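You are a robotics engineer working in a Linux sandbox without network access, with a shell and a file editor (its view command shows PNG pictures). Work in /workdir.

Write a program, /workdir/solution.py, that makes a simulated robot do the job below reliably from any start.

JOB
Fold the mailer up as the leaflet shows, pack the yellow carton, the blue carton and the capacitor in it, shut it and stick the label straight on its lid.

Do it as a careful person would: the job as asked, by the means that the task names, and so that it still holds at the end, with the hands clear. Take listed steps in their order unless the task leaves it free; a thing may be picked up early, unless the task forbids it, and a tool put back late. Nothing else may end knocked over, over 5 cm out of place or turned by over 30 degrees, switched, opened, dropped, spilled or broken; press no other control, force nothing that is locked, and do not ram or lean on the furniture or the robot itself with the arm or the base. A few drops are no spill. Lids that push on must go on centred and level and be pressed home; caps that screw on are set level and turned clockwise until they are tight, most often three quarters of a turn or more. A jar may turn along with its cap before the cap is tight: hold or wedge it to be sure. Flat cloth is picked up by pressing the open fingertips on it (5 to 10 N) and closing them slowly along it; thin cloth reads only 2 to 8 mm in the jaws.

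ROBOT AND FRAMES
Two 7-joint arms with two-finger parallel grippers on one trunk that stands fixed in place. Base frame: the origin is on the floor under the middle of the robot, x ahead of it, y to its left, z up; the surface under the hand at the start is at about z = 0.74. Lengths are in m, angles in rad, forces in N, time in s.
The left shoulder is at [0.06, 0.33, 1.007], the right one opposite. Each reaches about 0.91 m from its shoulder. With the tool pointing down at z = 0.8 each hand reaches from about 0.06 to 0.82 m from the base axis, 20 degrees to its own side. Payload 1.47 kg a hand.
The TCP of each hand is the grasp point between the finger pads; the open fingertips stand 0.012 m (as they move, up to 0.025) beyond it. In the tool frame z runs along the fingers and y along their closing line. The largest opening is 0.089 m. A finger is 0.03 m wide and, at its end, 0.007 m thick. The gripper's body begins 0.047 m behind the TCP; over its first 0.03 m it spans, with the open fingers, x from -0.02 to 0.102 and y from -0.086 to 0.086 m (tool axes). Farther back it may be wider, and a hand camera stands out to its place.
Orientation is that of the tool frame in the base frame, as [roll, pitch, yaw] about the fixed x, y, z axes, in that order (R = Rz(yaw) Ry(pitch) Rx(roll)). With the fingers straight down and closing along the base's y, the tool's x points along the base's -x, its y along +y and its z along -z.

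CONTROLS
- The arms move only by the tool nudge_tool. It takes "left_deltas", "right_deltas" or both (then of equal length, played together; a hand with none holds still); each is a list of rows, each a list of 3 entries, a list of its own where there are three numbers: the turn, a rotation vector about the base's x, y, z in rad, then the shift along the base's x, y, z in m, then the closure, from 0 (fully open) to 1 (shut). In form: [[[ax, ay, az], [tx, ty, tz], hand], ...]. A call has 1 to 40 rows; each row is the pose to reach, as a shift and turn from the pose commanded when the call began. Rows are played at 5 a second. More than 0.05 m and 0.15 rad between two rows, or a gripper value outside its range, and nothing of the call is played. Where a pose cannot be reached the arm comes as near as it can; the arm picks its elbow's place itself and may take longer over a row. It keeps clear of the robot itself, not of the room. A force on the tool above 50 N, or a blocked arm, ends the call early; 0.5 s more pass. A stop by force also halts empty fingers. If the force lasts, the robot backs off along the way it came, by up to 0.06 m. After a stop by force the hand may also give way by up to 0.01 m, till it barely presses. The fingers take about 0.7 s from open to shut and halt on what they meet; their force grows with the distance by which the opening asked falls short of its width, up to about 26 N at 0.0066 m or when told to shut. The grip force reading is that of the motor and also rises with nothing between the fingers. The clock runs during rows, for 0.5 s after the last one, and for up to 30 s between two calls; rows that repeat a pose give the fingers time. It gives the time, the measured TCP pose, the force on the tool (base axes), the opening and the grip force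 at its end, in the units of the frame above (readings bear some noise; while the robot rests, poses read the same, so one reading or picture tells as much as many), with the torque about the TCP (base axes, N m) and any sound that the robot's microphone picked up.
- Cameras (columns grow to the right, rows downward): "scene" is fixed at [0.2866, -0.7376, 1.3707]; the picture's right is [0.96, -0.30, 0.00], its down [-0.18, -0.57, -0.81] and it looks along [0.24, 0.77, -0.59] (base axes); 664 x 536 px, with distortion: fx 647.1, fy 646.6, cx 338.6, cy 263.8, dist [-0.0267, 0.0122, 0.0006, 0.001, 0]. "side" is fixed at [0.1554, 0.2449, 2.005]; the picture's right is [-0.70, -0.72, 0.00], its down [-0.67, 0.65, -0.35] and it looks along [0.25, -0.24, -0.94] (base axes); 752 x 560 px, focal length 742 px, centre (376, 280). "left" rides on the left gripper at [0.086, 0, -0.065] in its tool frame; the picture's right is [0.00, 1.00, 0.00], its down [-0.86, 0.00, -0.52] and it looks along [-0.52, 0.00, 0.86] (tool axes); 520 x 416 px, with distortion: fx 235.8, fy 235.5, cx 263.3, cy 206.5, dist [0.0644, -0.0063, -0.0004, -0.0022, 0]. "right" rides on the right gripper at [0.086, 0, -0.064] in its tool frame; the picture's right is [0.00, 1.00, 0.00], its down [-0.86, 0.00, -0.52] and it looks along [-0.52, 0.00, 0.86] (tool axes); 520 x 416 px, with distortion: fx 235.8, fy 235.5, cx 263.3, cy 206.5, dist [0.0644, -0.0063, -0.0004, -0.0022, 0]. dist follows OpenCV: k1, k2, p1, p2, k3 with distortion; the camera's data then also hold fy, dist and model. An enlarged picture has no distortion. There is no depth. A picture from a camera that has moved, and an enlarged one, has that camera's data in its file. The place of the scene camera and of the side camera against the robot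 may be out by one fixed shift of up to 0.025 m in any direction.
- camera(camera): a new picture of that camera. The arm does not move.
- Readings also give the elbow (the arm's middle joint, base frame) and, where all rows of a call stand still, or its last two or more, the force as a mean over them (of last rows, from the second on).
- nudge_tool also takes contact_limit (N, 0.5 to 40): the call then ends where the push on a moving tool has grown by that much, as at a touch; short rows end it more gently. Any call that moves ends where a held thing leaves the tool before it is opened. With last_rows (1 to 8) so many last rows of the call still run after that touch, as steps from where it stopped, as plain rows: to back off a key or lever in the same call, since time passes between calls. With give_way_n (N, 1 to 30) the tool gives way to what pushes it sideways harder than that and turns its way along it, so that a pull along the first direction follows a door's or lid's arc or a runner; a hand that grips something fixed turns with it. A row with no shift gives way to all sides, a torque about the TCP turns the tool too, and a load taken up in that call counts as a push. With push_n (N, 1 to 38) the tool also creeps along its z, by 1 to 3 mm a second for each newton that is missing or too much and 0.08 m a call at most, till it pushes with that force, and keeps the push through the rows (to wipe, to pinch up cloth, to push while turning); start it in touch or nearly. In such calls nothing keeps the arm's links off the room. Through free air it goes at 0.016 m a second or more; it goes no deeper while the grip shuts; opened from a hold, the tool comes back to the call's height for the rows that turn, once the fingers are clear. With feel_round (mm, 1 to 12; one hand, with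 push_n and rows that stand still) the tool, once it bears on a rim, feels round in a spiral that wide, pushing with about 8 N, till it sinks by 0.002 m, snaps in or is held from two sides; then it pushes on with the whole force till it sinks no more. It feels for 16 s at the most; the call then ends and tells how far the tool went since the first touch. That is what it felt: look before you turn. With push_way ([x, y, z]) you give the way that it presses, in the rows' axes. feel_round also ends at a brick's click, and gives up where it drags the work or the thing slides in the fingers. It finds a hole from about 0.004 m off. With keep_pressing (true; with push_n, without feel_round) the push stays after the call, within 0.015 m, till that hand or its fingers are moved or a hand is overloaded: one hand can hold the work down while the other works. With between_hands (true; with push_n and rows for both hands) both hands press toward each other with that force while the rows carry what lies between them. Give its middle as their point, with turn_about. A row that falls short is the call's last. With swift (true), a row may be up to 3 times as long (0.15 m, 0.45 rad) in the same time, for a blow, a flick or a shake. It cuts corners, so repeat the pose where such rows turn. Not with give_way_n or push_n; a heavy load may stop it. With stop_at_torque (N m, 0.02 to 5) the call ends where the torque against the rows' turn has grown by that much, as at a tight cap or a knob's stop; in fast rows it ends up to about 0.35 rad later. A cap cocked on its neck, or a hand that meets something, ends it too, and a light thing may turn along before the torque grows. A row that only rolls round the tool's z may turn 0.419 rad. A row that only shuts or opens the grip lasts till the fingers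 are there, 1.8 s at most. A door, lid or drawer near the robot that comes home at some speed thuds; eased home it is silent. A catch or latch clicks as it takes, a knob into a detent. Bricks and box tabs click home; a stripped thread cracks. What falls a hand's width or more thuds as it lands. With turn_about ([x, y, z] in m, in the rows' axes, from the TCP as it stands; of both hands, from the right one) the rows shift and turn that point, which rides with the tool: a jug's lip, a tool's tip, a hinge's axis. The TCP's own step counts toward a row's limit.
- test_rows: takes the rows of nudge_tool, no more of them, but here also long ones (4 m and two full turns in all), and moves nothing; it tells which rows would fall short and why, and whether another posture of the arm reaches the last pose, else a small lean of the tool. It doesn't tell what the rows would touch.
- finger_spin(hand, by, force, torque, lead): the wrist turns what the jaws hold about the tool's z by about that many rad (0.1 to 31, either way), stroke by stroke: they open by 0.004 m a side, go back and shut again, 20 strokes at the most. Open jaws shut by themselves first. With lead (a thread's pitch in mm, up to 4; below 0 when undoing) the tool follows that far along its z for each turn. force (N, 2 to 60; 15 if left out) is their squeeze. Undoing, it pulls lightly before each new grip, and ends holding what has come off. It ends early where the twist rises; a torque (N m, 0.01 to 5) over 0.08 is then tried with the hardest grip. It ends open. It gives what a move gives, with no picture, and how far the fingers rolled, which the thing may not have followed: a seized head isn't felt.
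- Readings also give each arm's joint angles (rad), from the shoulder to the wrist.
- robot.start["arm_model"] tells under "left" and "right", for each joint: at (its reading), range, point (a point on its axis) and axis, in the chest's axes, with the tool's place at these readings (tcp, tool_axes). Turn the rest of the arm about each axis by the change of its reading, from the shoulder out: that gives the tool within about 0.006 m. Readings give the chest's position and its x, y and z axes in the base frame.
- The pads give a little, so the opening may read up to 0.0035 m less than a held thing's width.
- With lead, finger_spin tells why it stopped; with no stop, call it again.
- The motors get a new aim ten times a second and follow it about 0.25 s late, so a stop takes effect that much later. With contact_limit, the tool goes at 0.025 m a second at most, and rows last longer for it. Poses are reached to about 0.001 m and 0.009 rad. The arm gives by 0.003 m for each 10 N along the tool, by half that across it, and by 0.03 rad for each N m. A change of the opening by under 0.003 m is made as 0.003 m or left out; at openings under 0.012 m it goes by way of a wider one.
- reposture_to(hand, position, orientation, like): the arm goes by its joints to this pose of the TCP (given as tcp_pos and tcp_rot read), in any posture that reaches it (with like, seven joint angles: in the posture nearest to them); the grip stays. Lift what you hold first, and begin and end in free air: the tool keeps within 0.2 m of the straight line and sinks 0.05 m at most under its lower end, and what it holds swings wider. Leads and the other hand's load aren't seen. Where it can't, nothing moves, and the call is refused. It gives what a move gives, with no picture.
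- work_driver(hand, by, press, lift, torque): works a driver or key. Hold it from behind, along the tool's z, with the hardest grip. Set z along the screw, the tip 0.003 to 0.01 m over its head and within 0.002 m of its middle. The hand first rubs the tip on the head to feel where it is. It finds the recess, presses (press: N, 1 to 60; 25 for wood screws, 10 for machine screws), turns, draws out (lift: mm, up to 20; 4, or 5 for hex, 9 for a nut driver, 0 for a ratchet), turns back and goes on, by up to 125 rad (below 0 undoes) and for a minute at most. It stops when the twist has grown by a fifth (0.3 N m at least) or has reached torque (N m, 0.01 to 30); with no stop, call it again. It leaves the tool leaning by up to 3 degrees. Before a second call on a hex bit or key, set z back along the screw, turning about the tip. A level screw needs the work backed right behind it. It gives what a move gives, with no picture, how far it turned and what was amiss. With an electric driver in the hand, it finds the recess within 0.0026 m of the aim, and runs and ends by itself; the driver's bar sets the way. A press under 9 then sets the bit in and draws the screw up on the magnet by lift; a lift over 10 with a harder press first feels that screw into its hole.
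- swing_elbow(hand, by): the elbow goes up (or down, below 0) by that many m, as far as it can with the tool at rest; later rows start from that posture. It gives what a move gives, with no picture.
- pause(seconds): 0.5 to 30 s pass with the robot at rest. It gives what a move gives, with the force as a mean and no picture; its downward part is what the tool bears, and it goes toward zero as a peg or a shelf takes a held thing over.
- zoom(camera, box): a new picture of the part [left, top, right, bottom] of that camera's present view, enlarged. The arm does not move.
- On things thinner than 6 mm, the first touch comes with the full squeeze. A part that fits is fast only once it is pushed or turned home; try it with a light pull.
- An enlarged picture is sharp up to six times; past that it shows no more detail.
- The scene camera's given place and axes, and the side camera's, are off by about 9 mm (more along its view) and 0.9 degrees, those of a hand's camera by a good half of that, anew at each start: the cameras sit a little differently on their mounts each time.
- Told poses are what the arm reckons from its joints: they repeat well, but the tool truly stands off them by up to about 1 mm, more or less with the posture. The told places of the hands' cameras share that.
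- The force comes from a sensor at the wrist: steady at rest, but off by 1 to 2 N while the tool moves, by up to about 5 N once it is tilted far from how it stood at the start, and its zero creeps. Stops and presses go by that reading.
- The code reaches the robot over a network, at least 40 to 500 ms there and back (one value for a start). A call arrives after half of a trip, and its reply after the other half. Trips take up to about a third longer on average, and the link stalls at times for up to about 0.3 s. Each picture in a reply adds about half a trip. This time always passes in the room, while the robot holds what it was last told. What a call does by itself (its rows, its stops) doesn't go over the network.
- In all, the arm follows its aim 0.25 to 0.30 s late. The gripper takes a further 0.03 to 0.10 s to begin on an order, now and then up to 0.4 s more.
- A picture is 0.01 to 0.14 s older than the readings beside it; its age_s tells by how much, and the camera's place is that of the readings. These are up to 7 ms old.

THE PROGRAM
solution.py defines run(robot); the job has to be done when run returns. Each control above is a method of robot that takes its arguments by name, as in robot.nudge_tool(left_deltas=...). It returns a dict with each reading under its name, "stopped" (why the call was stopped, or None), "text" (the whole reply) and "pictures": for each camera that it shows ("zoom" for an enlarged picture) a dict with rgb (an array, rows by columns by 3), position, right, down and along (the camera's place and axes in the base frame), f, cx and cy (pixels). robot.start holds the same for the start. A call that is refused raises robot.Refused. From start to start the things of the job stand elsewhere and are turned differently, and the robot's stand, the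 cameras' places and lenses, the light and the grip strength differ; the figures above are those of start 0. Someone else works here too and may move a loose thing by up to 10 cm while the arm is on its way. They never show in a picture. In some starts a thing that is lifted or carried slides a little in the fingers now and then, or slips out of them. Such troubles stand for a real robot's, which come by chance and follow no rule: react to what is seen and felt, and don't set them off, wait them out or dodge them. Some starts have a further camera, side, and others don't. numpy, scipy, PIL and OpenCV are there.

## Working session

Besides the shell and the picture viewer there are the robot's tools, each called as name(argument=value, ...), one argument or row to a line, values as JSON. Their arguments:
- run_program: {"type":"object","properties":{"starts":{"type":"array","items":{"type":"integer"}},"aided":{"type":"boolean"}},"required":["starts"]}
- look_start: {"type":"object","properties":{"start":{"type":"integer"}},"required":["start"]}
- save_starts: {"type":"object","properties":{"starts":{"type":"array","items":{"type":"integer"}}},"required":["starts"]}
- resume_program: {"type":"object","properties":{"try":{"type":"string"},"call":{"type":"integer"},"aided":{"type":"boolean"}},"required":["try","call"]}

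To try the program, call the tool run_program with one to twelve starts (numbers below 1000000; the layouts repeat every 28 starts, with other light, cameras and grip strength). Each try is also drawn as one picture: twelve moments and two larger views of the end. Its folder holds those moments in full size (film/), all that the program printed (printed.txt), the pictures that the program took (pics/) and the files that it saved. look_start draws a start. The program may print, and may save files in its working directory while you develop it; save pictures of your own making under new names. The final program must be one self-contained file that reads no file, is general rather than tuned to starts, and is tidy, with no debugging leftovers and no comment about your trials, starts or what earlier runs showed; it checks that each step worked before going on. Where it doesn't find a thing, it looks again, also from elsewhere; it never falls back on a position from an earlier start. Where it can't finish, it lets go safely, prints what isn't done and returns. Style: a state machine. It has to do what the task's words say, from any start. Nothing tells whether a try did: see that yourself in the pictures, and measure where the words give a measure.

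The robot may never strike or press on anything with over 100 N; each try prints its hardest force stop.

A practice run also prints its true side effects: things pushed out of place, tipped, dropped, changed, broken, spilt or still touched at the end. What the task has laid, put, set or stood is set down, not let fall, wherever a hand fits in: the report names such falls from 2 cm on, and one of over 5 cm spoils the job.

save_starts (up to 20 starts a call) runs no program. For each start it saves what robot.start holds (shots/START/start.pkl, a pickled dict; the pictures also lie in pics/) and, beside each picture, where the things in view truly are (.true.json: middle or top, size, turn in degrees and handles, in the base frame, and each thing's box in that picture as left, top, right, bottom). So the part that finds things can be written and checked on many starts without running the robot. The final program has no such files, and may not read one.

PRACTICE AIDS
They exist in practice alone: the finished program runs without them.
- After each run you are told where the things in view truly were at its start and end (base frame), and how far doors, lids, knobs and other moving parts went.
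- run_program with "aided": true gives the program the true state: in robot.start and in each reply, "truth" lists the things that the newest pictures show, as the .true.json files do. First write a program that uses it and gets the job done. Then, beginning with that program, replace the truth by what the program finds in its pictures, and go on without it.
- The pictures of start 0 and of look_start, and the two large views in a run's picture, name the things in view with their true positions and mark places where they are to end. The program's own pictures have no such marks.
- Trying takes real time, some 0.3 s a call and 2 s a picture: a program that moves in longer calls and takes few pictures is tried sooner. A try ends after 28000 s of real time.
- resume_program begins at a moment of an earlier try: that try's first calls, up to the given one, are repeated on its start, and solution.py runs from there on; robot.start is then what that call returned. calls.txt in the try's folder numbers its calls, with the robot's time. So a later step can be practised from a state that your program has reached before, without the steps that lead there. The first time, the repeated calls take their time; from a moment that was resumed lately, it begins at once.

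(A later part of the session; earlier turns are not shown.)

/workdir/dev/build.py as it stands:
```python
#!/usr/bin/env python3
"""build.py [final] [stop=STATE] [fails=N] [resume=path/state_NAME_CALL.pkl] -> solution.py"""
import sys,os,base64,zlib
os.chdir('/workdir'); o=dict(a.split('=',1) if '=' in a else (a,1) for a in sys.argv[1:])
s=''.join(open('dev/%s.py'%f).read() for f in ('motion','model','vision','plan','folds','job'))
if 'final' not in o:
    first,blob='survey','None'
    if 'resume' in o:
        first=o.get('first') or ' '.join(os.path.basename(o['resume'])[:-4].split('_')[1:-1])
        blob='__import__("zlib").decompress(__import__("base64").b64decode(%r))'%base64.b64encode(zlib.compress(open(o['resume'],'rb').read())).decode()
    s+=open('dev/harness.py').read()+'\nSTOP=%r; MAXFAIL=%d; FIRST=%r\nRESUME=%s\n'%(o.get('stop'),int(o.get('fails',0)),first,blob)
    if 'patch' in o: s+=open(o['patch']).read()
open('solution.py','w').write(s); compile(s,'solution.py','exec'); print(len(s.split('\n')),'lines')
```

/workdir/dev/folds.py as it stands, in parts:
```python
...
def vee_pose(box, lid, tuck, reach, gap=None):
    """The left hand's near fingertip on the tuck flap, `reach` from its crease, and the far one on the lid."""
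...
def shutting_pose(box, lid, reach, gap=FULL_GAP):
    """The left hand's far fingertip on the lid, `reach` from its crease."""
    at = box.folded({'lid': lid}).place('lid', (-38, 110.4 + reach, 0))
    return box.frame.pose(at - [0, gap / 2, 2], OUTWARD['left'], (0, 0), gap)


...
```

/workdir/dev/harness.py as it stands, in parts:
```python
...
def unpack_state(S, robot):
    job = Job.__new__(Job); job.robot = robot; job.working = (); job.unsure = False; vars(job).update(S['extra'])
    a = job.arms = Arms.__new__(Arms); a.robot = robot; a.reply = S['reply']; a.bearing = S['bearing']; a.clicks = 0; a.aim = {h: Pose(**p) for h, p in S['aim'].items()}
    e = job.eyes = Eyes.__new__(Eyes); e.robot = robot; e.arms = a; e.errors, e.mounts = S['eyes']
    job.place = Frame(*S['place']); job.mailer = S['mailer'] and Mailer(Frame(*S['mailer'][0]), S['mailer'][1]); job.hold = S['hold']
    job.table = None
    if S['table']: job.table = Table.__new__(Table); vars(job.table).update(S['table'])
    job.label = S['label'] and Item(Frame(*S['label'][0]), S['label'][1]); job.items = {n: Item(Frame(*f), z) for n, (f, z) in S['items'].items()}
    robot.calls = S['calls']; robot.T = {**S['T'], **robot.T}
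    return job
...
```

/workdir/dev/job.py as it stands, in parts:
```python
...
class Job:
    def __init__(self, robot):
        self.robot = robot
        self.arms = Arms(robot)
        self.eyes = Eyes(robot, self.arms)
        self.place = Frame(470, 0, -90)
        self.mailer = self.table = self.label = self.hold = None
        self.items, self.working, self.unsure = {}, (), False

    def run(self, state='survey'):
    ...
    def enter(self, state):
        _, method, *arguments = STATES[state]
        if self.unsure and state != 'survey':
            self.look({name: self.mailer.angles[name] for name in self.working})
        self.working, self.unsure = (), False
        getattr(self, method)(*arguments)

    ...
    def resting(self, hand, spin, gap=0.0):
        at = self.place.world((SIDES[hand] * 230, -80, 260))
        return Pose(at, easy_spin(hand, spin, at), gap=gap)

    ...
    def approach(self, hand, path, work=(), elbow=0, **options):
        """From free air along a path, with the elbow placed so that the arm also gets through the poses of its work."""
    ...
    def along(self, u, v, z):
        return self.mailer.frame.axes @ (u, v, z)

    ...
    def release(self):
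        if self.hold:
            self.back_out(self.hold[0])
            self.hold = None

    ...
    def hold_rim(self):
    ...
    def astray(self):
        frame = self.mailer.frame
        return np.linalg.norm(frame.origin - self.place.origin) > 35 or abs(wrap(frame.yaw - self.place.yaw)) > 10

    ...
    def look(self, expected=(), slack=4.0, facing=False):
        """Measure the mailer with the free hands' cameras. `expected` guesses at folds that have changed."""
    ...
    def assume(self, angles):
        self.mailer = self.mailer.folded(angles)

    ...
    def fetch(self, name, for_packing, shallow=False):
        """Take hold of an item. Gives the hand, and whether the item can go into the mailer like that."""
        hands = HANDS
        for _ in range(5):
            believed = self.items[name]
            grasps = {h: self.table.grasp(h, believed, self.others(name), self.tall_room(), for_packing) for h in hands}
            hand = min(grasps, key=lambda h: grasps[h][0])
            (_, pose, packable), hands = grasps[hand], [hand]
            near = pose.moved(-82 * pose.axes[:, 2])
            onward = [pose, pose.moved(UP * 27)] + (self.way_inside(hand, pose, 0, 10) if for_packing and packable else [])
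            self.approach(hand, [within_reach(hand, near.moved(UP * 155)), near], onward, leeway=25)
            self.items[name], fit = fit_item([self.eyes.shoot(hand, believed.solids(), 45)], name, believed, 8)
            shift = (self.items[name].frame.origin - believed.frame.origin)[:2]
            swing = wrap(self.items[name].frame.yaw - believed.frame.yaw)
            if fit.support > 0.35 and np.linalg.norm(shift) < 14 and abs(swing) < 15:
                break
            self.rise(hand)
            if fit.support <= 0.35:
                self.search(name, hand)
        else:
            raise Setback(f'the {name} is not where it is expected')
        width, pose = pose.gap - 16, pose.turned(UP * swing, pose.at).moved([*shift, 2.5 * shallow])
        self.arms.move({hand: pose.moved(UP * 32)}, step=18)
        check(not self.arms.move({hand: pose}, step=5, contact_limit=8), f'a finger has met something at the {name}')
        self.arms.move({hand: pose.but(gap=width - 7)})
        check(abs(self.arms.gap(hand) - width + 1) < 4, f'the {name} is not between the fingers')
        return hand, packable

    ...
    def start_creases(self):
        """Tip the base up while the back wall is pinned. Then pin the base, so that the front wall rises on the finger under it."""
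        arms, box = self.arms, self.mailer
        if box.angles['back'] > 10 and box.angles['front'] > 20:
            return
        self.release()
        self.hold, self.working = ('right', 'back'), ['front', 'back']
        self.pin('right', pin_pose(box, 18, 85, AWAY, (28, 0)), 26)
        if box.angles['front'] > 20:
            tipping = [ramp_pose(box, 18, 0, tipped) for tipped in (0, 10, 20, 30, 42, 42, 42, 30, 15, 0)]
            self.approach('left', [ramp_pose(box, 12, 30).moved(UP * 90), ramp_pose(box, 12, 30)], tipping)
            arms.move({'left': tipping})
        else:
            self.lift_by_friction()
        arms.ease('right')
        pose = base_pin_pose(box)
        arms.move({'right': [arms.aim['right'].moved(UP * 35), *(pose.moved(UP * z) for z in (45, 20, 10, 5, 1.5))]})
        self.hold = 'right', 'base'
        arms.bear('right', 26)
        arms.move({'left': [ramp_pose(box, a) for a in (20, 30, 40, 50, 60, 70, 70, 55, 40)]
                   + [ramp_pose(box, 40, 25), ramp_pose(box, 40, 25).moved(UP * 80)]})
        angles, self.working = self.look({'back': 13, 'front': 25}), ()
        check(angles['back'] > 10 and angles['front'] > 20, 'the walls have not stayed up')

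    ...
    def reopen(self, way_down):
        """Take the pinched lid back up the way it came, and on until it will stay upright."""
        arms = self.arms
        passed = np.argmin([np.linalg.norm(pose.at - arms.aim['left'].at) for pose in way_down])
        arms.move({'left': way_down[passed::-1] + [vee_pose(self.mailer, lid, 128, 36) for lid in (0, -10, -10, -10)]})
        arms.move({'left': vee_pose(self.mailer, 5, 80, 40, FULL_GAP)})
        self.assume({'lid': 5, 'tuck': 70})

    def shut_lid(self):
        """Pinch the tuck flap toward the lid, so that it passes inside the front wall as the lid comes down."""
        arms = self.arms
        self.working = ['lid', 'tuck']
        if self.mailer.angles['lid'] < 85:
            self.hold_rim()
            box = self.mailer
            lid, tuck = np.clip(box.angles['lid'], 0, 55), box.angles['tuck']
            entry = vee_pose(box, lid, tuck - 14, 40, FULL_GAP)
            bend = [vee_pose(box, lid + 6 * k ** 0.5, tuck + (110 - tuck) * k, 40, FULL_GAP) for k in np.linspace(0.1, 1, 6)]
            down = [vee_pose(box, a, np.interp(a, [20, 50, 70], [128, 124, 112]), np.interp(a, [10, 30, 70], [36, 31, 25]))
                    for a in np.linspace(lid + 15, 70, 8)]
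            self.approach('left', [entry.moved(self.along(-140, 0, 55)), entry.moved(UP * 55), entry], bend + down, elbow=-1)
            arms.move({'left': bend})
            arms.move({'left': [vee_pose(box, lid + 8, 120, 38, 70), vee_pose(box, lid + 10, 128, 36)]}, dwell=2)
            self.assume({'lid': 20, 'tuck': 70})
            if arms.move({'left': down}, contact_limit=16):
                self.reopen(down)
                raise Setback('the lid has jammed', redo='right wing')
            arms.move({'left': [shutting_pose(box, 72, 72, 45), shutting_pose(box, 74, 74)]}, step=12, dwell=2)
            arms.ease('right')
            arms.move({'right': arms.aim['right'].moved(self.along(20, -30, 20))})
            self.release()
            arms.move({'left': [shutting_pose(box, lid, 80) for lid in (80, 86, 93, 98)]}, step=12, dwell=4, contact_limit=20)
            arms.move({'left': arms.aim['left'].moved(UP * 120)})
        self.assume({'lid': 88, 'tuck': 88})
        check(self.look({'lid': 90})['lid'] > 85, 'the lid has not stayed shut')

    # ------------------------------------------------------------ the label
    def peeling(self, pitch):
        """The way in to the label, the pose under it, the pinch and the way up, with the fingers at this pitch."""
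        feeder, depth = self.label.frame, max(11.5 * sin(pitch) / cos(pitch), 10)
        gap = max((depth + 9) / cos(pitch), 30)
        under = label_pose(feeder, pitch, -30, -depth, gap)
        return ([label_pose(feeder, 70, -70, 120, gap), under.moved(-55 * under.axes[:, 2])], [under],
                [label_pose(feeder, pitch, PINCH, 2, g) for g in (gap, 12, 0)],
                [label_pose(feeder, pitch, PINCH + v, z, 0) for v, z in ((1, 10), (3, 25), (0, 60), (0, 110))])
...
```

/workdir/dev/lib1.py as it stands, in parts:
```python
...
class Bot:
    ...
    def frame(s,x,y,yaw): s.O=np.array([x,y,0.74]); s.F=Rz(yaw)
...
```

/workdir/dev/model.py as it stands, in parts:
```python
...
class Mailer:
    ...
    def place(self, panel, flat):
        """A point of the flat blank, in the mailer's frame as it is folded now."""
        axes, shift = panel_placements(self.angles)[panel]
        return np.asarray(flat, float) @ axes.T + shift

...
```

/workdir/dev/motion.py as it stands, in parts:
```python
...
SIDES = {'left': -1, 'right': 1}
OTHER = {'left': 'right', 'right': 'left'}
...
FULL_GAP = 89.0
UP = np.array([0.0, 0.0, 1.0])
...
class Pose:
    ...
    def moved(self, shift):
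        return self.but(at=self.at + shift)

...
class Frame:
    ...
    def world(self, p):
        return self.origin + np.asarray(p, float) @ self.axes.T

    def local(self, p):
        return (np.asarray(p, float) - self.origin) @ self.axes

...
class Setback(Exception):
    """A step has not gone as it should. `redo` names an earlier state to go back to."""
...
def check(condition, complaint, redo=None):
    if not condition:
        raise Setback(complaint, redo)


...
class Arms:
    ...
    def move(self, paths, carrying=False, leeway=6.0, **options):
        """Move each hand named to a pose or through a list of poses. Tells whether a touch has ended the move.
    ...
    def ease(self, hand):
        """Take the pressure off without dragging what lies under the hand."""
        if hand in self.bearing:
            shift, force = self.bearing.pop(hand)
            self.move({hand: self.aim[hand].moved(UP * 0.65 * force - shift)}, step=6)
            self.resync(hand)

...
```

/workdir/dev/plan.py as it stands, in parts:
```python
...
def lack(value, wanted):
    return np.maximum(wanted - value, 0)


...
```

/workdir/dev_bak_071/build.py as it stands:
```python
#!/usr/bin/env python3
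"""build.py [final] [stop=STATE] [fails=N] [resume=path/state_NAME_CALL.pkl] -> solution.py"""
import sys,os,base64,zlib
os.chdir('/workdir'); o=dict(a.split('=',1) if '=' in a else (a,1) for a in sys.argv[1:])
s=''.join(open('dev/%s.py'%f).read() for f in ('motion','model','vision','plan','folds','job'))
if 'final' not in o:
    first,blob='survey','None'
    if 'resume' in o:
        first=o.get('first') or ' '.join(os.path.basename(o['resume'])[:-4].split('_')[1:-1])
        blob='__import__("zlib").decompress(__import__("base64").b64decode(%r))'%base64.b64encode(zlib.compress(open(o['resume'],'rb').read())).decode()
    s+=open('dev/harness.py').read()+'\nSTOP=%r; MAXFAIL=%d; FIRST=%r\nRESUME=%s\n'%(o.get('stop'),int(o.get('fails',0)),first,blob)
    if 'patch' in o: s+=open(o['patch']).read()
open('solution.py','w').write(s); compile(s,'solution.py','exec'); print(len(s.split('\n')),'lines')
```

```bash
cd /workdir; cat runs/06[7-9]*/log.txt runs/07[0-3]*/log.txt | grep -a '^!!' | sed -E 's/row [0-9]+//g; s/[0-9.]+ (m|rad)//g' | cut -c1-110 | sort | uniq -c | sort -rn | head -40; sed -n 1,200p dev/vision.py
```

```text
     20 !! The mailer is folded, packed, shut and labelled.
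     10 !! crease: left hand out of reach, approached as far as the arm can:  (: the arm would meet the robot's body; 
      5 !! align: stopped in  (left hand): the held thing left the tool; the commanded pose is now the measured one
      4 !! right lock: the side wall has not locked
      4 !! right lock: stopped in  (right hand): the arm was blocked; the commanded pose is now the measured one
      4 !! lid: stopped in  (left hand): the force on the tool passed its limit at 50 N (the readings are from after t
      4 !! lid: left hand out of reach, approached as far as the arm can:  (: the arm is stretched; short by  and )
      4 !! left wing: right hand out of reach, approached as far as the arm can:  (: joint 1 at its end (1 is at the s
      4 !! crease: the finger has no hold on the front edge
      4 !! blue: stopped in  (left hand): the held thing left the tool; the commanded pose is now the measured one
      3 !! tuck: left hand out of reach, approached as far as the arm can:  (: the arm would meet the robot's body; sh
      3 !! stick: right hand out of reach, approached as far as the arm can:  (: joint 6, 7 at its end (1 is at the sh
      3 !! crease: right hand out of reach, approached as far as the arm can:  (: joint 7 at its end (1 is at the shou
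      3 !! capacitor: the capacitor is not where it is expected
      3 !! capacitor: stopped in  (left hand): the held thing left the tool; the commanded pose is now the measured on
      3 !! capacitor: right hand out of reach, approached as far as the arm can:  (: the arm would meet the other arm;
      3 !! align: the capacitor is not where it is expected
      2 !! stick: stopped in  (left hand): the arm was blocked (hand on something outside); the commanded pose is now 
      2 !! left side: the side has not stayed up
      2 !! align: the capacitor is not between the fingers
      2 !! align: the blue carton is not between the fingers
      2 !! align: stopped in  (right hand): the force on the tool passed its limit at 50 N (the readings are from afte
      1 !! yellow: the yellow carton is not in the mailer
      1 !! yellow: the yellow carton is not between the fingers
      1 !! yellow: the yellow carton has to be taken anew
      1 !! stick: stopped in  (left hand): the arm was blocked (arm near the other arm); the commanded pose is now the
      1 !! stick: right hand out of reach, approached as far as the arm can:  (: joint 1, 6 at its end (1 is at the sh
      1 !! smooth: the lid has come open
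      1 !! shut: the lid has jammed
      1 !! right lock: the mailer does not look as it should
      1 !! right lock: stopped in  (right hand): the force on the tool passed its limit at 52 N (the readings are from
      1 !! lid: stopped in  (right hand): the force on the tool passed its limit at 50 N (the readings are from after 
      1 !! crease: the walls have not stayed up
      1 !! blue: the blue carton is not between the fingers
      1 !! align: the yellow carton is not between the fingers
      1 !! align: stopped in  (left hand): the force on the tool passed its limit at 50 N (the readings are from after
      1 !! The label sticks m and 15 degrees off its place.


# ---------------------------------------------------------------- pictures
CAMERA_SLACK = np.array([5.0, 5.0, 8.0, 0.8, 0.8, 0.8])
CELL = 4.0
GRID = np.stack(np.meshgrid(np.arange(100, 1000, CELL), np.arange(-700, 800, CELL), indexing='ij'), axis=-1)
IN_REACH = (np.abs(GRID - [520, 0]) < [370, 620]).all(2)


def hand_solids(pose, own):
    """Boxes round a hand, a little too large; `own` leaves out what lies behind the hand's own camera."""
    half, finger = pose.gap / 2, 22 if own else 18
    boxes = [((-finger, finger), (s * (half - 7), s * (half + 18)), (-25, tip_reach(pose.gap) + 5)) for s in (-1, 1)]
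    boxes += [((-25, 25), (-half - 56, half + 56), (-70, -22))]
    if not own:
        boxes += [((-58, 42), (-half - 56, half + 56), (-160, -50)), ((30, 106), (-22, 22), (-100, -52)),
                  ((-60, 60), (-60, 60), (-330, -150))]
    return [pose.tcp + np.array([(x, y, z) for x in xs for y in ys for z in zs]) @ pose.axes.T for xs, ys, zs in boxes]


def paint(polygons, shape):
    """A mask of the convex hulls of these point sets, given as (column, row)."""
    mask = np.zeros(shape, np.uint8)
    for points in polygons:
        cv2.fillConvexPoly(mask, cv2.convexHull(np.round(np.clip(points, -9e3, 9e3) * 16).astype(np.int32)), 1, shift=4)
    return mask


def sample(image, points, outside=0.0):
    points = np.asarray(points, np.float32)
    return cv2.remap(image, points[..., 0], points[..., 1], cv2.INTER_LINEAR, borderValue=outside)


def disc(radius):
    return cv2.getStructuringElement(cv2.MORPH_ELLIPSE, (2 * int(radius) + 1,) * 2)


def ramp(value, low, high):
    return np.clip((value - low) / (high - low), 0, 1).astype(np.float32)


class View:
    """A picture from a hand's camera, balanced so that the table is grey and of brightness 1."""

    def __init__(self, shot, hand, poses, error):
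        self.hand, self.poses = hand, poses
        self.told = 1000 * np.array(shot['position']), np.array([shot[k] for k in ('right', 'down', 'along')]).T
        self.f, self.centre = shot['f'], np.array([shot['cx'], shot['cy']])
        rgb = cv2.GaussianBlur(shot['rgb'].astype(np.float32), (0, 0), 0.7) + 6
        self.shape = rgb.shape[:2]
        pixels = rgb[::5, ::5].reshape(-1, 3)
        pixels = pixels[pixels[:, 1] > np.median(pixels[:, 1]) / 2]
        hues, grey = np.log(pixels[:, [0, 2]] / pixels[:, 1:2]), np.zeros(2)
        for width in (0.12, 0.09, 0.07, 0.05, 0.04, 0.04):
            weight = np.exp(-np.minimum(((hues - grey) ** 2).sum(1) / width ** 2, 50))
            grey = weight @ hues / weight.sum()
        rgb /= np.exp([grey[0], 0, grey[1]]) * np.median(pixels[weight >= 0.3 * weight.max(), 1])
        self.bright, self.warm = rgb.mean(2), np.log(rgb[..., 0] / rgb[..., 2])
        self.green = np.log(rgb[..., 1] ** 2 / (rgb[..., 0] * rgb[..., 2]))
        self.correct(error)

    def correct(self, error):
        """Take in how the camera sits off its told place, and mask the hands."""
        self.error = error
        hands = [self.project(s) for hand, pose in self.poses.items() for s in hand_solids(pose, hand == self.hand)
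                 if self.to_camera(s)[:, 2].max() > 20]
        self.seen = 1 - paint(hands, self.shape).astype(np.float32)

    def to_camera(self, points, error=None):
        error = self.error if error is None else error
        return ((points - self.told[0]) @ self.told[1] - error[:3]) @ turn(error[3:])

    def project(self, points, error=None):
        p = self.to_camera(points, error)
        return self.centre + self.f * p[..., :2] / np.maximum(p[..., 2:], 10)

    def tint(self, thing):
        """How much each pixel looks like that thing, from 0 to 1."""
        if thing == 'mailer':
            return ramp(self.warm, 0.02, 0.23) * ramp(self.green, 0.3, 0.2)
        if thing == 'label':
            white = cv2.morphologyEx(self.bright, cv2.MORPH_CLOSE, disc(3))
            return ramp(white, 1.0, 1.45) * ramp(self.warm, 0.25, 0.1)
        if thing == 'capacitor':
            dark = cv2.morphologyEx(self.bright, cv2.MORPH_OPEN, disc(3))
            return ramp(dark, 0.9, 0.5) * ramp(self.warm, -0.35, -0.2) * ramp(self.warm, 0.22, 0.1)
        yellow = ramp(self.green, 0.07, 0.27) * ramp(self.warm, 0.1, 0.3)
        mask = yellow if thing == 'yellow carton' else ramp(self.warm, -0.1, -0.5)
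        return cv2.morphologyEx(mask, cv2.MORPH_CLOSE, disc(2))

    def ground(self, image, height):
        """An image laid on the table's grid at this height, and how well the view sees each cell."""
        points = np.dstack([GRID, np.full(GRID.shape[:2], TABLE_Z + height)])
        rays, pixels = points - self.told[0], self.project(points)
        steep = (rays[..., 2] ** 2 / (rays ** 2).sum(2)) ** 2
        return sample(image, pixels), (sample(self.seen, pixels) > 0.99) * steep


def mosaic(views, images, height):
    layers = [view.ground(image, height) for view, image in zip(views, images)]
    weight = sum(w for _, w in layers)
    return (sum(image * w for image, w in layers) / np.maximum(weight, 1e-6)).astype(np.float32), weight > 0


def best_match(score, kernel_at, yaws, allowed=True):
    """The place and turn at which a kernel, given for each turn, fits a map of the table best."""
    best = -np.inf, None
    for yaw in yaws:
        match = cv2.filter2D(score, -1, kernel_at(yaw).astype(np.float32), borderType=cv2.BORDER_CONSTANT)
        match = np.where(allowed, match, -9)
        cell = np.unravel_index(match.argmax(), match.shape)
        if match[cell] > best[0]:
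            best = match[cell], Frame(*GRID[cell], yaw)
    return best


def stamp(outlines, yaw, radius):
    """A square mask of outlines, turned round its middle, in the cells of the table's grid."""
    middle = int(radius / CELL)
    return paint([(np.array(o) @ yaw_matrix(yaw)[:2, :2].T)[:, ::-1] / CELL + middle for o in outlines],
                 (2 * middle + 1,) * 2)


def contrast_kernel(outlines, yaw, radius, ring_weight):
    inside = stamp(outlines, yaw, radius)
    ring = cv2.dilate(inside, disc(6)) - cv2.dilate(inside, disc(3))
    return inside / inside.sum() - ring_weight * ring / ring.sum()


class Fit:
    """Fits convex solids to the silhouette that a thing has in some views.

    image_of(values) gives, for each view, the solids' corners in the picture. The values start at
    `start` and are believed to lie within about `slack` of it.
    """

    def __init__(self, thing, views, image_of, start, slack):
        self.views, self.image_of = views, image_of
        self.tints = [view.tint(thing) for view in views]
        self.gains = [cv2.resize((2 * tint - 1) * view.seen, None, fx=0.5, fy=0.5, interpolation=cv2.INTER_AREA)
                      for view, tint in zip(views, self.tints)]
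        self.start, self.slack = np.array(start, float), np.array(slack, float)
        self.values, self.support = self.start.copy(), 0.0

    def overlap(self, values):
        area = sum(cv2.mean(gain, mask)[0] * cv2.countNonZero(mask)
                   for gain, solids in zip(self.gains, self.image_of(values))
                   for mask in [paint([s / 2 - 0.25 for s in solids], gain.shape)])
        return area - 30 * (((values - self.start) / self.slack) ** 2).sum()

    def roam(self):
        """Search widely over the first two values, for each of several choices of the third."""
        found = []
        for third in range(-3, 4):
            steps = np.array([(i, j, third) for i in range(-5, 6) for j in range(-5, 6)])
            self.values = max(self.start + np.pad(steps, ((0, 0), (0, len(self.start) - 3))) * self.slack, key=self.overlap)
            found.append(self.scan((0.3, 0.15)).values)
        self.values = max(found, key=self.overlap)
        return self.scan((0.5, 0.2, 0.1))

    def scan(self, steps=(1.0, 0.5)):
        """Search along one value after the other for the best overlap of areas."""
        for step in steps:
            for k in np.argsort(-self.slack):
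                trials = np.tile(self.values, (13, 1))
                trials[:, k] += np.linspace(-3, 3, 13) * step * self.slack[k]
                self.values = max(trials, key=self.overlap)
        return self

    @staticmethod
    def rim(view, tint, solids, search):
        """Points on the model's silhouette, and how far outside each the picture's own edge lies."""
        corners, mask = np.vstack(solids), paint(solids, view.shape).astype(np.float32)
        offsets = np.cumsum([0] + [len(s) for s in solids])
        hulls = [cv2.convexHull(s.astype(np.float32), returnPoints=False)[:, 0] + k for s, k in zip(solids, offsets)]
        i, j = np.concatenate(hulls), np.concatenate([np.roll(hull, -1) for hull in hulls])
        along = corners[j] - corners[i]
        length = np.linalg.norm(along, axis=1)
        count = np.minimum(length // 4, 200).astype(int)
        edge = np.repeat(np.arange(len(i)), count)
        share = (np.arange(len(edge)) - np.repeat(np.cumsum(count) - count, count) + 0.5) / count[edge]
        normal = along[edge, ::-1] * [1, -1] / length[edge, None]
        point = corners[i[edge]] + along[edge] * share[:, None]
        if not len(edge):
            return i[edge], j[edge], share, normal, point, share, share > 0
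        steps = np.arange(-search - 4, search + 4.1, 0.5)
        line = point[:, None] + normal[:, None] * steps[:, None]
        free = sample(mask, point[:, None] + normal[:, None] * np.array([[2.0], [4.0], [7.0]])).max(1) < 0.3
        free &= sample(view.seen, line[:, np.abs(steps) <= 5]).min(1) > 0.99
        profile = cv2.GaussianBlur(sample(tint, line), (11, 1), 1.6)
        drop = (profile[:, :-6] - profile[:, 6:])[:, 4:-4]
        peak = np.argmax((drop * (1 - 0.3 * (steps[7:-7] / search) ** 2))[:, 1:-1], axis=1) + 1
        a, b, c = (drop[np.arange(len(peak)), peak + k] for k in (-1, 0, 1))
        offset = steps[7:-7][peak] + np.clip(0.25 * (a - c) / np.minimum(a - 2 * b + c, -1e-6), -0.5, 0.5)
        return tuple(x[free] for x in (i[edge], j[edge], share, normal, point, offset, b > 0.25))

    def refine(self, searches=(12, 8, 5, 4, 4)):
        """Gauss-Newton steps on the distances between the model's edges and the picture's."""
        for search in searches:
            now = self.image_of(self.values)
```

```bash
cd /workdir; sed -n 200,375p dev/vision.py
```

```text
            now = self.image_of(self.values)
            nudged = [self.image_of(self.values + 0.05 * step) for step in np.eye(len(self.values))]
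            rows, offsets, totals = [], [], []
            for k, (view, tint) in enumerate(zip(self.views, self.tints)):
                i, j, share, normal, _, offset, found = self.rim(view, tint, now[k], search)
                rate = (np.array([np.vstack(n[k]) for n in nudged]) - np.vstack(now[k])) / 0.05
                rate = rate[:, i] * (1 - share[:, None]) + rate[:, j] * share[:, None]
                rows.append((rate * normal).sum(2).T[found])
                offsets.append(offset[found])
                totals.append(max(len(found), 30))
            cuts = np.cumsum([len(o) for o in offsets[:-1]], dtype=int)
            rows, offsets = np.vstack(rows), np.concatenate(offsets)
            step, prior = np.zeros(len(self.values)), np.diag(self.slack ** -2)
            for width in search * np.array([1.0, 0.5, 0.3, 0.3]):
                weight = 0.5 / (1 + ((offsets - rows @ step) / width) ** 2) ** 2
                spread = np.linalg.inv((rows.T * weight) @ rows + prior)
                step = spread @ (rows.T @ (weight * offsets) + prior @ (self.start - self.values))
            self.values = self.values + step
        close = np.split(np.abs(offsets - rows @ step) < 2.8, cuts)
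        self.support = min(part.sum() / total for part, total in zip(close, totals))
        return self


def frame_values(frame):
    return [frame.origin[0], frame.origin[1], frame.yaw]


def fit_mailer(views, mailer, slack, creases=()):
    """The mailer as the views show it. `slack` is for its place and turn; `creases` gives one for each fold."""
    creases = dict(creases)

    def shape(values):
        angles = {**mailer.angles, **dict(zip(creases, values[3:]))}
        return Mailer(Frame(*values[:3]), {**angles, 'lid': min(angles['lid'], 91.0)})

    def image_of(values):
        solids = shape(values).solids()
        cuts = np.cumsum([len(s) for s in solids[:-1]])
        return [np.split(view.project(np.vstack(solids)), cuts) for view in views]

    fit = Fit('mailer', views, image_of, frame_values(mailer.frame) + [mailer.angles[name] for name in creases],
              [slack, slack, slack / 2, *creases.values()])
    (fit.roam() if slack > 20 else fit.scan()).refine()
    return shape(fit.values), fit


def fit_item(views, name, item, slack):
    def shape(values):
        return Item(Frame(*values, item.frame.origin[2]), item.size)

    fits = [Fit(name, views, lambda values: [[view.project(shape(values).solids()[0])] for view in views],
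                np.add(frame_values(item.frame), (0, 0, askew)), [slack, slack, 2 * slack]).scan((1.0, 0.5, 0.25)).refine()
            for askew in ((0, 60, -60) if name == 'capacitor' else (0,))]
    fit = max(fits, key=lambda fit: fit.support + 0.1 * (fit is fits[0]))
    return shape(fit.values), fit


def fit_laid_label(view, place, raised):
    """Fits a label on the lid whose near end is raised by that much. Its far end counts for no more than itself.

    The values are its shift across and along its place, its turn, and where its far end is seen.
    """
    def image_of(values):
        u, v, askew, far = values
        corners = np.array([(s * 25.0, *end) for s in (-1, 1) for end in ((v - 34, raised), (far, 0))])
        return [[view.project(place.world(corners @ yaw_matrix(askew).T + (u, 0, 0)))]]

    return Fit('label', [view], image_of, [0, 0, 0, 34 - 1.8 * raised], [6, 6, 6, 8]).scan((1.0, 0.5, 0.25)).refine()


def calibrate(views, mailer):
    """How the hands' cameras sit off their told places, found from views of the flat blank."""
    def image_of(values):
        solids = Mailer(Frame(*values[:3])).solids()
        cuts = np.cumsum([len(s) for s in solids[:-1]])
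        errors = dict(zip(HANDS, values[3:].reshape(2, 6)))
        return [np.split(view.project(np.vstack(solids), errors[view.hand]), cuts) for view in views]

    fit = Fit('mailer', views, image_of, frame_values(mailer.frame) + [0] * 12, [10, 10, 5, *CAMERA_SLACK, *CAMERA_SLACK])
    fit.refine((16, 12, 8, 5, 3, 3))
    return Mailer(Frame(*fit.values[:3])), dict(zip(HANDS, fit.values[3:].reshape(2, 6))), fit


def find_blank(views):
    card, _ = mosaic(views, [view.tint('mailer') for view in views], CARD)
    outlines = [panel[3] for panel in PANELS.values()]
    score, frame = best_match(card, lambda yaw: contrast_kernel(outlines, yaw, 300, 1.0), range(-180, 180, 6))
    return score, Mailer(frame)


def find_item(views, name, allowed):
    size = ITEMS[name]
    tint, _ = mosaic(views, [view.tint(name) for view in views], 0.6 * size[2])
    score, frame = best_match(tint, lambda yaw: contrast_kernel([rectangle(*size[:2])], yaw, 64, 2.0),
                              range(0, 180, 15), allowed)
    return score, Item(frame, size)


def find_label(views):
    """The label is a white patch that sticks out over the front of the dark feeder."""
    bright, known = mosaic(views, [view.bright for view in views], LABEL_HEIGHT)

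    def kernel(yaw):
        label = stamp([LABEL], yaw, 140)
        feeder = stamp([FEEDER], yaw, 140) * (1 - cv2.dilate(label, disc(2)))
        return label / label.sum() - feeder / feeder.sum()

    score, frame = best_match(np.where(known, np.clip(bright, 0.6, 1.5) - 1, 0).astype(np.float32), kernel, range(-180, 180, 8))
    return score, Item(Frame(*frame_values(frame), TABLE_Z + LABEL_HEIGHT), (50.0, 68.0, 0.0))


def find_table_edge(views, nearest_thing):
    """The table's near edge: the long straight step in brightness or colour across the robot's front."""
    steps = []
    for view in views:
        layers = [view.ground(image, 0.0) for image in (np.log(view.bright), 2 * view.warm)]
        seen = cv2.erode((layers[0][1] > 0).astype(np.uint8), disc(2)) > 0
        seen &= np.abs(GRID[..., 1]) < 450
        step = sum(np.abs(np.gradient(cv2.blur(image, (5, 1)), axis=0)) for image, _ in layers)
        steps.append([np.percentile(row[ok], 35) if ok.sum() > 100 else 0.0 for row, ok in zip(step, seen)])
    strength = np.max(steps, axis=0) * (GRID[:, 0, 0] < nearest_thing)
    if strength.max() < 0.03:
        return GRID[np.nonzero(strength)[0].min(), 0, 0]
    return GRID[np.nonzero(strength > 0.3 * strength.max())[0].max(), 0, 0] - CELL


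def find_clutter(views, things):
    """Cells of the table that no view shows to be bare, or to be covered by one of these solids only."""
    bare = np.zeros(GRID.shape[:2], bool)
    for view in views:
        level = cv2.GaussianBlur(np.log(view.bright), (0, 0), 0.8)
        slope = np.hypot(*np.gradient(level))
        hue = cv2.GaussianBlur(np.dstack([view.warm, view.green]), (0, 0), 1.5)
        odd = (slope > 0.03) | (np.linalg.norm(hue, axis=2) > 0.12) | (view.bright < 0.5)
        known = cv2.dilate(paint([view.project(solid) for solid in things], view.shape), disc(5))
        odd, weight = view.ground((odd & (known == 0) & (view.seen > 0)).astype(np.float32), 0.0)
        odd = cv2.morphologyEx((odd > 0.5).astype(np.uint8), cv2.MORPH_CLOSE, disc(7))
        bare |= (odd == 0) & (weight > 0.08)
    return ~bare


class Eyes:
    """Takes pictures with the hands' cameras."""

    def __init__(self, robot, arms):
        self.robot, self.arms = robot, arms
        self.errors = {hand: np.zeros(6) for hand in HANDS}
        self.mounts = {}
        for hand in HANDS:
            shot, pose = robot.camera(camera=hand)['pictures'][hand], arms.measured(hand)
            self.mounts[hand] = ((1000 * np.array(shot['position']) - pose.tcp) @ pose.axes,
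                                 pose.axes.T @ np.array([shot[k] for k in ('right', 'down', 'along')]).T,
                                 shot['f'], np.array([shot['cx'], shot['cy']]), np.array(shot['rgb'].shape[1::-1]))

    def aimed(self, hand, target, tilt, distance, spin, gap=0.0):
        """The pose in which the camera looks at a target, past the fingers, from `tilt` off the vertical."""
        place, axes = self.mounts[hand][:2]
        ray = unit(axes[:, 2] - 0.2 * axes[:, 1])
        lean = np.asarray(tilt) + np.degrees(np.arcsin(ray[0])) * np.array([cos(spin), sin(spin)])
        return Pose(target, spin, lean, gap, place + distance * ray - UP * tip_reach(gap)).about((0, 0, 0))

    def shoot(self, hand, solids=None, margin=30.0):
        """A picture, enlarged to show these solids with a margin round them."""
        place, axes, f, centre, size = self.mounts[hand]
        poses = {h: self.arms.measured(h) for h in HANDS}
        low, high = np.zeros(2), size
        if solids is not None:
            points = ((np.vstack(solids) - poses[hand].tcp) @ poses[hand].axes - place) @ axes
            depth = np.maximum(points[:, 2:], 50)
            pixels, border = centre + f * points[:, :2] / depth, f * margin / depth
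            low = np.clip((pixels - border).min(0), 0, size - 90)
            high = np.clip((pixels + border).max(0), low + 90, size)
        shot = self.robot.zoom(camera=hand, box=[int(x) for x in (*low, *high)])['pictures']['zoom']
        return View(shot, hand, poses, self.errors[hand])
```

```bash
cd /workdir; python3 - <<'E'
s=open('dev/job.py').read()
def rep(a,b,n=1):
    global s
    assert s.count(a)>=1,a
    assert s.count(a)==n,(a,s.count(a))
    s=s.replace(a,b)
rep("""        self.items, self.working, self.unsure = {}, (), False
""","""        self.items, self.working, self.unsure, self.aside = {}, (), False, {}
""")
rep("""        self.working, self.unsure = (), False
        getattr""","""        self.working, self.unsure, self.aside = (), False, {}
        getattr""")
rep("at = self.place.world((SIDES[hand] * 230, -80, 260))","at = self.place.world((SIDES[hand] * (230 + self.aside.get(hand, 0)), -80, 260))")
rep("""            hand = min(grasps, key=lambda h: grasps[h][0])
            (_, pose, packable), hands = grasps[hand], [hand]
""","""            across = {h: lack(SIDES[h] * self.place.local(believed.frame.origin)[0], 0) for h in hands}
            hand = min(hands, key=lambda h: grasps[h][0] + 0.25 * across[h])
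            (_, pose, packable), hands, self.aside = grasps[hand], [hand], {OTHER[hand]: min(across[hand], 200)}
""")
rep("""        if box.angles['back'] > 10 and box.angles['front'] > 20:
            return
        self.release()
""","""        if box.angles['back'] > 10 and box.angles['front'] > 20:
            return
        check(max(box.angles.values()) > 10 or not self.astray(), 'the blank has left its place', redo='align')
        self.release()
""")
old=s[s.index("    def shut_lid(self):"):s.index("    # ------------------------------------------------------------ the label")]
new='''    def lower_lid(self):
        """Pinch the tuck flap toward the lid, so that it passes inside the front wall as the lid comes down."""
        arms = self.arms
        self.hold_rim()
        box = self.mailer
        lid, tuck = np.clip(box.angles['lid'], 0, 55), box.angles['tuck']
        entry = vee_pose(box, lid, tuck - 14, 40, FULL_GAP)
        bend = [vee_pose(box, lid + 6 * k ** 0.5, tuck + (110 - tuck) * k, 40, FULL_GAP) for k in np.linspace(0.1, 1, 6)]
        down = [vee_pose(box, a, np.interp(a, [20, 50, 70], [128, 124, 112]), np.interp(a, [10, 30, 70], [36, 31, 25]))
                for a in np.linspace(lid + 15, 70, 8)]
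        self.approach('left', [entry.moved(self.along(-140, 0, 55)), entry.moved(UP * 55), entry], bend + down, elbow=-1)
        arms.move({'left': bend})
        arms.move({'left': [vee_pose(box, lid + 8, 120, 38, 70), vee_pose(box, lid + 10, 128, 36)]}, dwell=2)
        self.assume({'lid': 20, 'tuck': 70})
        if arms.move({'left': down}, contact_limit=16):
            self.reopen(down)
            raise Setback('the lid has jammed', redo='right wing')
        arms.move({'left': [shutting_pose(box, 72, 72, 45), shutting_pose(box, 74, 74)]}, step=12, dwell=2)
        arms.ease('right')
        arms.move({'right': arms.aim['right'].moved(self.along(20, -30, 20))})
        self.release()

    def shut_lid(self):
        arms, lid, self.working = self.arms, self.mailer.angles['lid'], ['lid', 'tuck']
        if lid < 66:
            self.lower_lid()
        else:
            above = shutting_pose(self.mailer, lid - 10, 80)
            self.approach('left', [above.moved(UP * 100), above])
        arms.move({'left': [shutting_pose(self.mailer, a, 80) for a in (80, 86, 93, 98)]}, step=12, dwell=4, contact_limit=20)
        arms.move({'left': arms.aim['left'].moved(UP * 120)})
        self.assume({'lid': 88, 'tuck': 88})
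        check(self.look({'lid': 90})['lid'] > 85, 'the lid has not stayed shut')

'''
s=s.replace(old,new)
open('dev/job.py','w').write(s)
h=open('dev/harness.py').read()
h=h.replace("job.working = (); job.unsure = False;","job.working = (); job.unsure = False; job.aside = {};")
open('dev/harness.py','w').write(h)
E
python3 dev/build.py fails=5
```

```text
2114 lines
```

run_program(
  starts=[57,60,62,64,65,66,67,68,70,71,74,77],
  aided=true,
)

```text
start 57: the program ran to its end; ended at 1089 s after 522 calls; force stops 0; side effects: sp label is still touched; picture: runs/078_start57/film.png
truly, at the start (base frame, m): mailer middle [0.518, 0.068, 0.741], turned -98.0 degrees; yellow carton middle [0.786, 0.303, 0.749], turned 27.0 degrees; mailer inside top [0.522, 0.068, 0.743], turned -98.0 degrees; blue carton middle [0.709, 0.259, 0.748], turned 84.0 degrees; capacitor middle [0.509, 0.395, 0.749], turned 121.0 degrees; label middle [0.694, -0.235, 0.816], turned -69.0 degrees; mailer right inner wall middle [0.494, -0.11, 0.741], turned to -0.0 degrees (shut 90.0, open 0.0); mailer right wall top middle [0.498, -0.079, 0.741], turned to -0.0 degrees (shut 90.0, open 0.0); mailer right outer wall middle [0.503, -0.046, 0.741], turned to -0.0 degrees (shut 90.0, open 0.0); mailer right front ear middle [0.425, -0.025, 0.741], turned to -0.0 degrees (shut 90.0, open 0.0); mailer right back ear middle [0.583, -0.046, 0.741], turned to 0.0 degrees (shut 90.0, open 0.0); mailer front wall middle [0.438, 0.079, 0.741], turned to -0.0 degrees (shut 90.0, open 0.0); mailer back wall middle [0.599, 0.057, 0.741], turned to -0.0 degrees (shut 90.0, open 0.0); mailer right lid wing middle [0.664, -0.049, 0.741], turned to 0.0 degrees (shut 90.0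, open 0.0); mailer left front ear middle [0.454, 0.183, 0.741], turned to -0.0 degrees (shut 90.0, open 0.0); mailer left wall top middle [0.538, 0.215, 0.741], turned to -0.0 degrees (shut 90.0, open 0.0)
truly, at the end (base frame, m): mailer middle [0.494, 0.004, 0.741], turned -94.0 degrees; yellow carton middle [0.496, 0.046, 0.752], turned -5.0 degrees; mailer inside top [0.498, 0.004, 0.743], turned -94.0 degrees; blue carton middle [0.488, -0.041, 0.751], turned -3.0 degrees; capacitor middle [0.495, 0.0, 0.752], turned -3.0 degrees; label middle [0.428, -0.231, 0.977], turned 90.0 degrees; mailer lid middle [0.494, 0.004, 0.799], turned to 91.5 degrees (shut 90.0, open 0.0); mailer right wall top middle [0.488, -0.079, 0.8], turned to 91.8 degrees (shut 90.0, open 0.0); mailer right lid wing middle [0.49, -0.069, 0.777], turned to 94.4 degrees (shut 90.0, open 0.0); mailer right inner wall middle [0.489, -0.075, 0.772], turned to 87.5 degrees (shut 90.0, open 0.0); mailer left wall top middle [0.499, 0.087, 0.8], turned to 91.7 degrees (shut 90.0, open 0.0); mailer tuck flap middle [0.445, 0.007, 0.771], turned to 88.1 degrees (shut 90.0, open 0.0); mailer front wall middle [0.442, 0.007, 0.771], turned to 89.7 degrees (shut 90.0, open 0.0); mailer right outer wall middle [0.488, -0.082, 0.771], turned to 89.5 degrees (shut 90.0, open 0.0); mailer right front ear middle [0.459, -0.077, 0.77], turned to 89.4 degrees (shut 90.0, open 0.0); mailer back wall middle [0.545, 0.001, 0.771], turned to 90.8 degrees (shut 90.0, open 0.0)
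truly, parts that move: mailer right inner wall turns from 90 (shut) to 0 (open) degrees: -0 at the start, -0 to 108.6 on the way, 87.5 at the end; mailer right wall top turns from 90 (shut) to 0 (open) degrees: -0 at the start, -0.9 to 99.4 on the way, 91.8 at the end; mailer right outer wall turns from 90 (shut) to 0 (open) degrees: -0 at the start, -0 to 90.4 on the way, 89.5 at the end; mailer right front ear turns from 90 (shut) to 0 (open) degrees: -0 at the start, -5.5 to 150.2 on the way, 89.4 at the end; mailer right back ear turns from 90 (shut) to 0 (open) degrees: 0 at the start, -19.6 to 137.7 on the way, 89.4 at the end; mailer front wall turns from 90 (shut) to 0 (open) degrees: -0 at the start, -0 to 138.7 on the way, 89.7 at the end; mailer back wall turns from 90 (shut) to 0 (open) degrees: -0 at the start, -0 to 145 on the way, 90.8 at the end; mailer right lid wing turns from 90 (shut) to 0 (open) degrees: 0 at the start, 0 to 160.8 on the way, 94.4 at the end
smooth: right hand out of reach, approached as far as the arm can: row 1 (row 1: joint 6, 7 at its end (1 is a
smooth: right hand out of reach, approached as far as the arm can: row 1 (row 1: joint 6, 7 at its end (1 is a
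smooth: right hand out of reach, approached as far as the arm can: row 1 (row 1: joint 6, 7 at its end (1 is a
smooth: right hand out of reach, approached as far as the arm can: row 1 (row 1: joint 6, 7 at its end (1 is a
smooth: right hand out of reach, approached as far as the arm can: row 1 (row 1: joint 6, 7 at its end (1 is a
smooth: left hand out of reach, approached as far as the arm can: row 1 (row 1: the arm would meet the other a

start 60: the program ran to its end; ended at 1264 s after 602 calls; force stops 0; side effects: none; picture: runs/078_start60/film.png
truly, at the start (base frame, m): mailer middle [0.482, -0.072, 0.741], turned -84.0 degrees; yellow carton middle [0.628, 0.151, 0.749], turned -52.0 degrees; mailer inside top [0.486, -0.072, 0.743], turned -84.0 degrees; blue carton middle [0.532, 0.151, 0.748], turned -159.0 degrees; capacitor middle [0.59, 0.232, 0.749], turned 19.0 degrees; label middle [0.542, -0.372, 0.816], turned -115.0 degrees; label feeder middle [0.586, -0.392, 0.777], turned -115.0 degrees; mailer right inner wall middle [0.5, -0.252, 0.741], turned to -0.0 degrees (shut 90.0, open 0.0); mailer right wall top middle [0.497, -0.22, 0.741], turned to -0.0 degrees (shut 90.0, open 0.0); mailer right back ear middle [0.571, -0.169, 0.741], turned to 0.0 degrees (shut 90.0, open 0.0); mailer right outer wall middle [0.493, -0.187, 0.741], turned to -0.0 degrees (shut 90.0, open 0.0); mailer left inner wall middle [0.463, 0.107, 0.741], turned to -0.0 degrees (shut 90.0, open 0.0); mailer left wall top middle [0.467, 0.075, 0.741], turned to -0.0 degrees (shut 90.0, open 0.0); mailer right lid wing middle [0.651, -0.151, 0.741], turned to 0.0 degrees (shut 90.0, open 0.0); mailer left outer wall middle [0.47, 0.043, 0.741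], turned to -0.0 degrees (shut 90.0, open 0.0); mailer left front ear middle [0.392, 0.024, 0.741], turned to -0.0 degrees (shut 90.0, open 0.0)
truly, at the end (base frame, m): mailer middle [0.49, 0.015, 0.741], turned -92.0 degrees; yellow carton middle [0.49, 0.061, 0.752], turned 178.0 degrees; mailer inside top [0.494, 0.015, 0.743], turned -92.0 degrees; blue carton middle [0.484, -0.03, 0.751], turned 178.0 degrees; capacitor middle [0.59, 0.232, 0.749], turned 19.0 degrees; label middle [0.542, -0.372, 0.816], turned -115.0 degrees; mailer left lid wing middle [0.546, 0.108, 0.851], turned to 1.0 degrees (shut 90.0, open 0.0); mailer right lid wing middle [0.538, -0.083, 0.851], turned to 0.2 degrees (shut 90.0, open 0.0); mailer right wall top middle [0.487, -0.068, 0.801], turned to 90.4 degrees (shut 90.0, open 0.0); mailer tuck flap middle [0.542, 0.013, 0.926], turned to -0.3 degrees (shut 90.0, open 0.0); mailer left wall top middle [0.493, 0.097, 0.801], turned to 88.9 degrees (shut 90.0, open 0.0); mailer right front ear middle [0.457, -0.067, 0.77], turned to 89.4 degrees (shut 90.0, open 0.0); mailer right outer wall middle [0.487, -0.071, 0.771], turned to 89.5 degrees (shut 90.0, open 0.0); mailer right inner wall middle [0.487, -0.064, 0.772], turned to 88.9 degrees (shut 90.0, open 0.0); mailer right back ear middle [0.516, -0.069, 0.77], turned to 89.4 degrees (shut 90.0, open 0.0); mailer left back ear middle [0.523, 0.096, 0.77], turned to 89.4 degrees (shut 90.0, open 0.0)
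truly, parts that move: mailer right inner wall turns from 90 (shut) to 0 (open) degrees: -0 at the start, -0 to 109.9 on the way, 88.9 at the end; mailer right wall top turns from 90 (shut) to 0 (open) degrees: -0 at the start, -0.9 to 98.7 on the way, 90.4 at the end; mailer right back ear turns from 90 (shut) to 0 (open) degrees: 0 at the start, -21.7 to 139.6 on the way, 89.4 at the end; mailer right outer wall turns from 90 (shut) to 0 (open) degrees: -0 at the start, -0 to 90.4 on the way, 89.5 at the end; mailer left inner wall turns from 90 (shut) to 0 (open) degrees: -0 at the start, -0 to 109.2 on the way, 90.4 at the end; mailer left wall top turns from 90 (shut) to 0 (open) degrees: -0 at the start, -0.1 to 92.1 on the way, 88.9 at the end; mailer right lid wing turns from 90 (shut) to 0 (open) degrees: 0 at the start, 0 to 0.3 on the way, 0.2 at the end; mailer left outer wall turns from 90 (shut) to 0 (open) degrees: -0 at the start, -0 to 90.4 on the way, 89.5 at the end
capacitor: the capacitor is not where it is expected
capacitor: the capacitor is not where it is expected
capacitor: the capacitor is not where it is expected
capacitor: the capacitor is not where it is expected
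capacitor: the capacitor is not where it is expected
capacitor: the capacitor is not where it is expected

start 62: the program ran to its end; ended at 1164 s after 473 calls; force stops 0; side effects: none; picture: runs/078_start62/film.png
truly, at the start (base frame, m): mailer middle [0.497, -0.041, 0.741], turned -128.0 degrees; yellow carton middle [0.513, 0.339, 0.749], turned -161.0 degrees; mailer inside top [0.5, -0.044, 0.743], turned -128.0 degrees; blue carton middle [0.377, 0.206, 0.748], turned -80.0 degrees; capacitor middle [0.537, 0.231, 0.749], turned 50.0 degrees; label middle [0.565, -0.355, 0.816], turned -69.0 degrees; mailer left front ear middle [0.5, 0.091, 0.741], turned to -0.0 degrees (shut 90.0, open 0.0); mailer right outer wall middle [0.425, -0.132, 0.741], turned to -0.0 degrees (shut 90.0, open 0.0); mailer right wall top middle [0.405, -0.157, 0.741], turned to -0.0 degrees (shut 90.0, open 0.0); mailer right back ear middle [0.494, -0.173, 0.741], turned to 0.0 degrees (shut 90.0, open 0.0); mailer right inner wall middle [0.385, -0.182, 0.741], turned to -0.0 degrees (shut 90.0, open 0.0); mailer right front ear middle [0.369, -0.074, 0.741], turned to -0.0 degrees (shut 90.0, open 0.0); mailer back wall middle [0.561, -0.092, 0.741], turned to -0.0 degrees (shut 90.0, open 0.0); mailer left inner wall middle [0.609, 0.1, 0.741], turned to -0.0 degrees (shut 90.0, open 0.0); mailer left wall top middle [0.589, 0.075, 0.741], turned to -0.0 degrees (shut 90.0, open 0.0); mailer front wall middle [0.434, 0.009, 0.741], turned to 0.0 degrees (shut 90.0, open 0.0)
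truly, at the end (base frame, m): mailer middle [0.504, 0.07, 0.741], turned -85.0 degrees; yellow carton middle [0.499, 0.117, 0.752], turned -176.0 degrees; mailer inside top [0.508, 0.07, 0.743], turned -85.0 degrees; blue carton middle [0.503, 0.026, 0.751], turned -176.0 degrees; capacitor middle [0.503, 0.072, 0.752], turned -176.0 degrees; label middle [0.504, 0.05, 0.8], turned -86.0 degrees; mailer right wall top middle [0.511, -0.013, 0.8], turned to 93.0 degrees (shut 90.0, open 0.0); mailer left wall top middle [0.498, 0.152, 0.801], turned to 83.5 degrees (shut 90.0, open 0.0); mailer right front ear middle [0.482, -0.015, 0.77], turned to 89.4 degrees (shut 90.0, open 0.0); mailer right outer wall middle [0.511, -0.016, 0.771], turned to 89.5 degrees (shut 90.0, open 0.0); mailer left front ear middle [0.468, 0.15, 0.77], turned to 89.4 degrees (shut 90.0, open 0.0); mailer right lid wing middle [0.511, -0.003, 0.777], turned to 94.9 degrees (shut 90.0, open 0.0); mailer right inner wall middle [0.511, -0.009, 0.771], turned to 86.3 degrees (shut 90.0, open 0.0); mailer left outer wall middle [0.497, 0.155, 0.771], turned to 89.6 degrees (shut 90.0, open 0.0); mailer left lid wing middle [0.5, 0.142, 0.777], turned to 94.7 degrees (shut 90.0, open 0.0); mailer left inner wall middle [0.498, 0.148, 0.773], turned to 95.8 degrees (shut 90.0, open 0.0)
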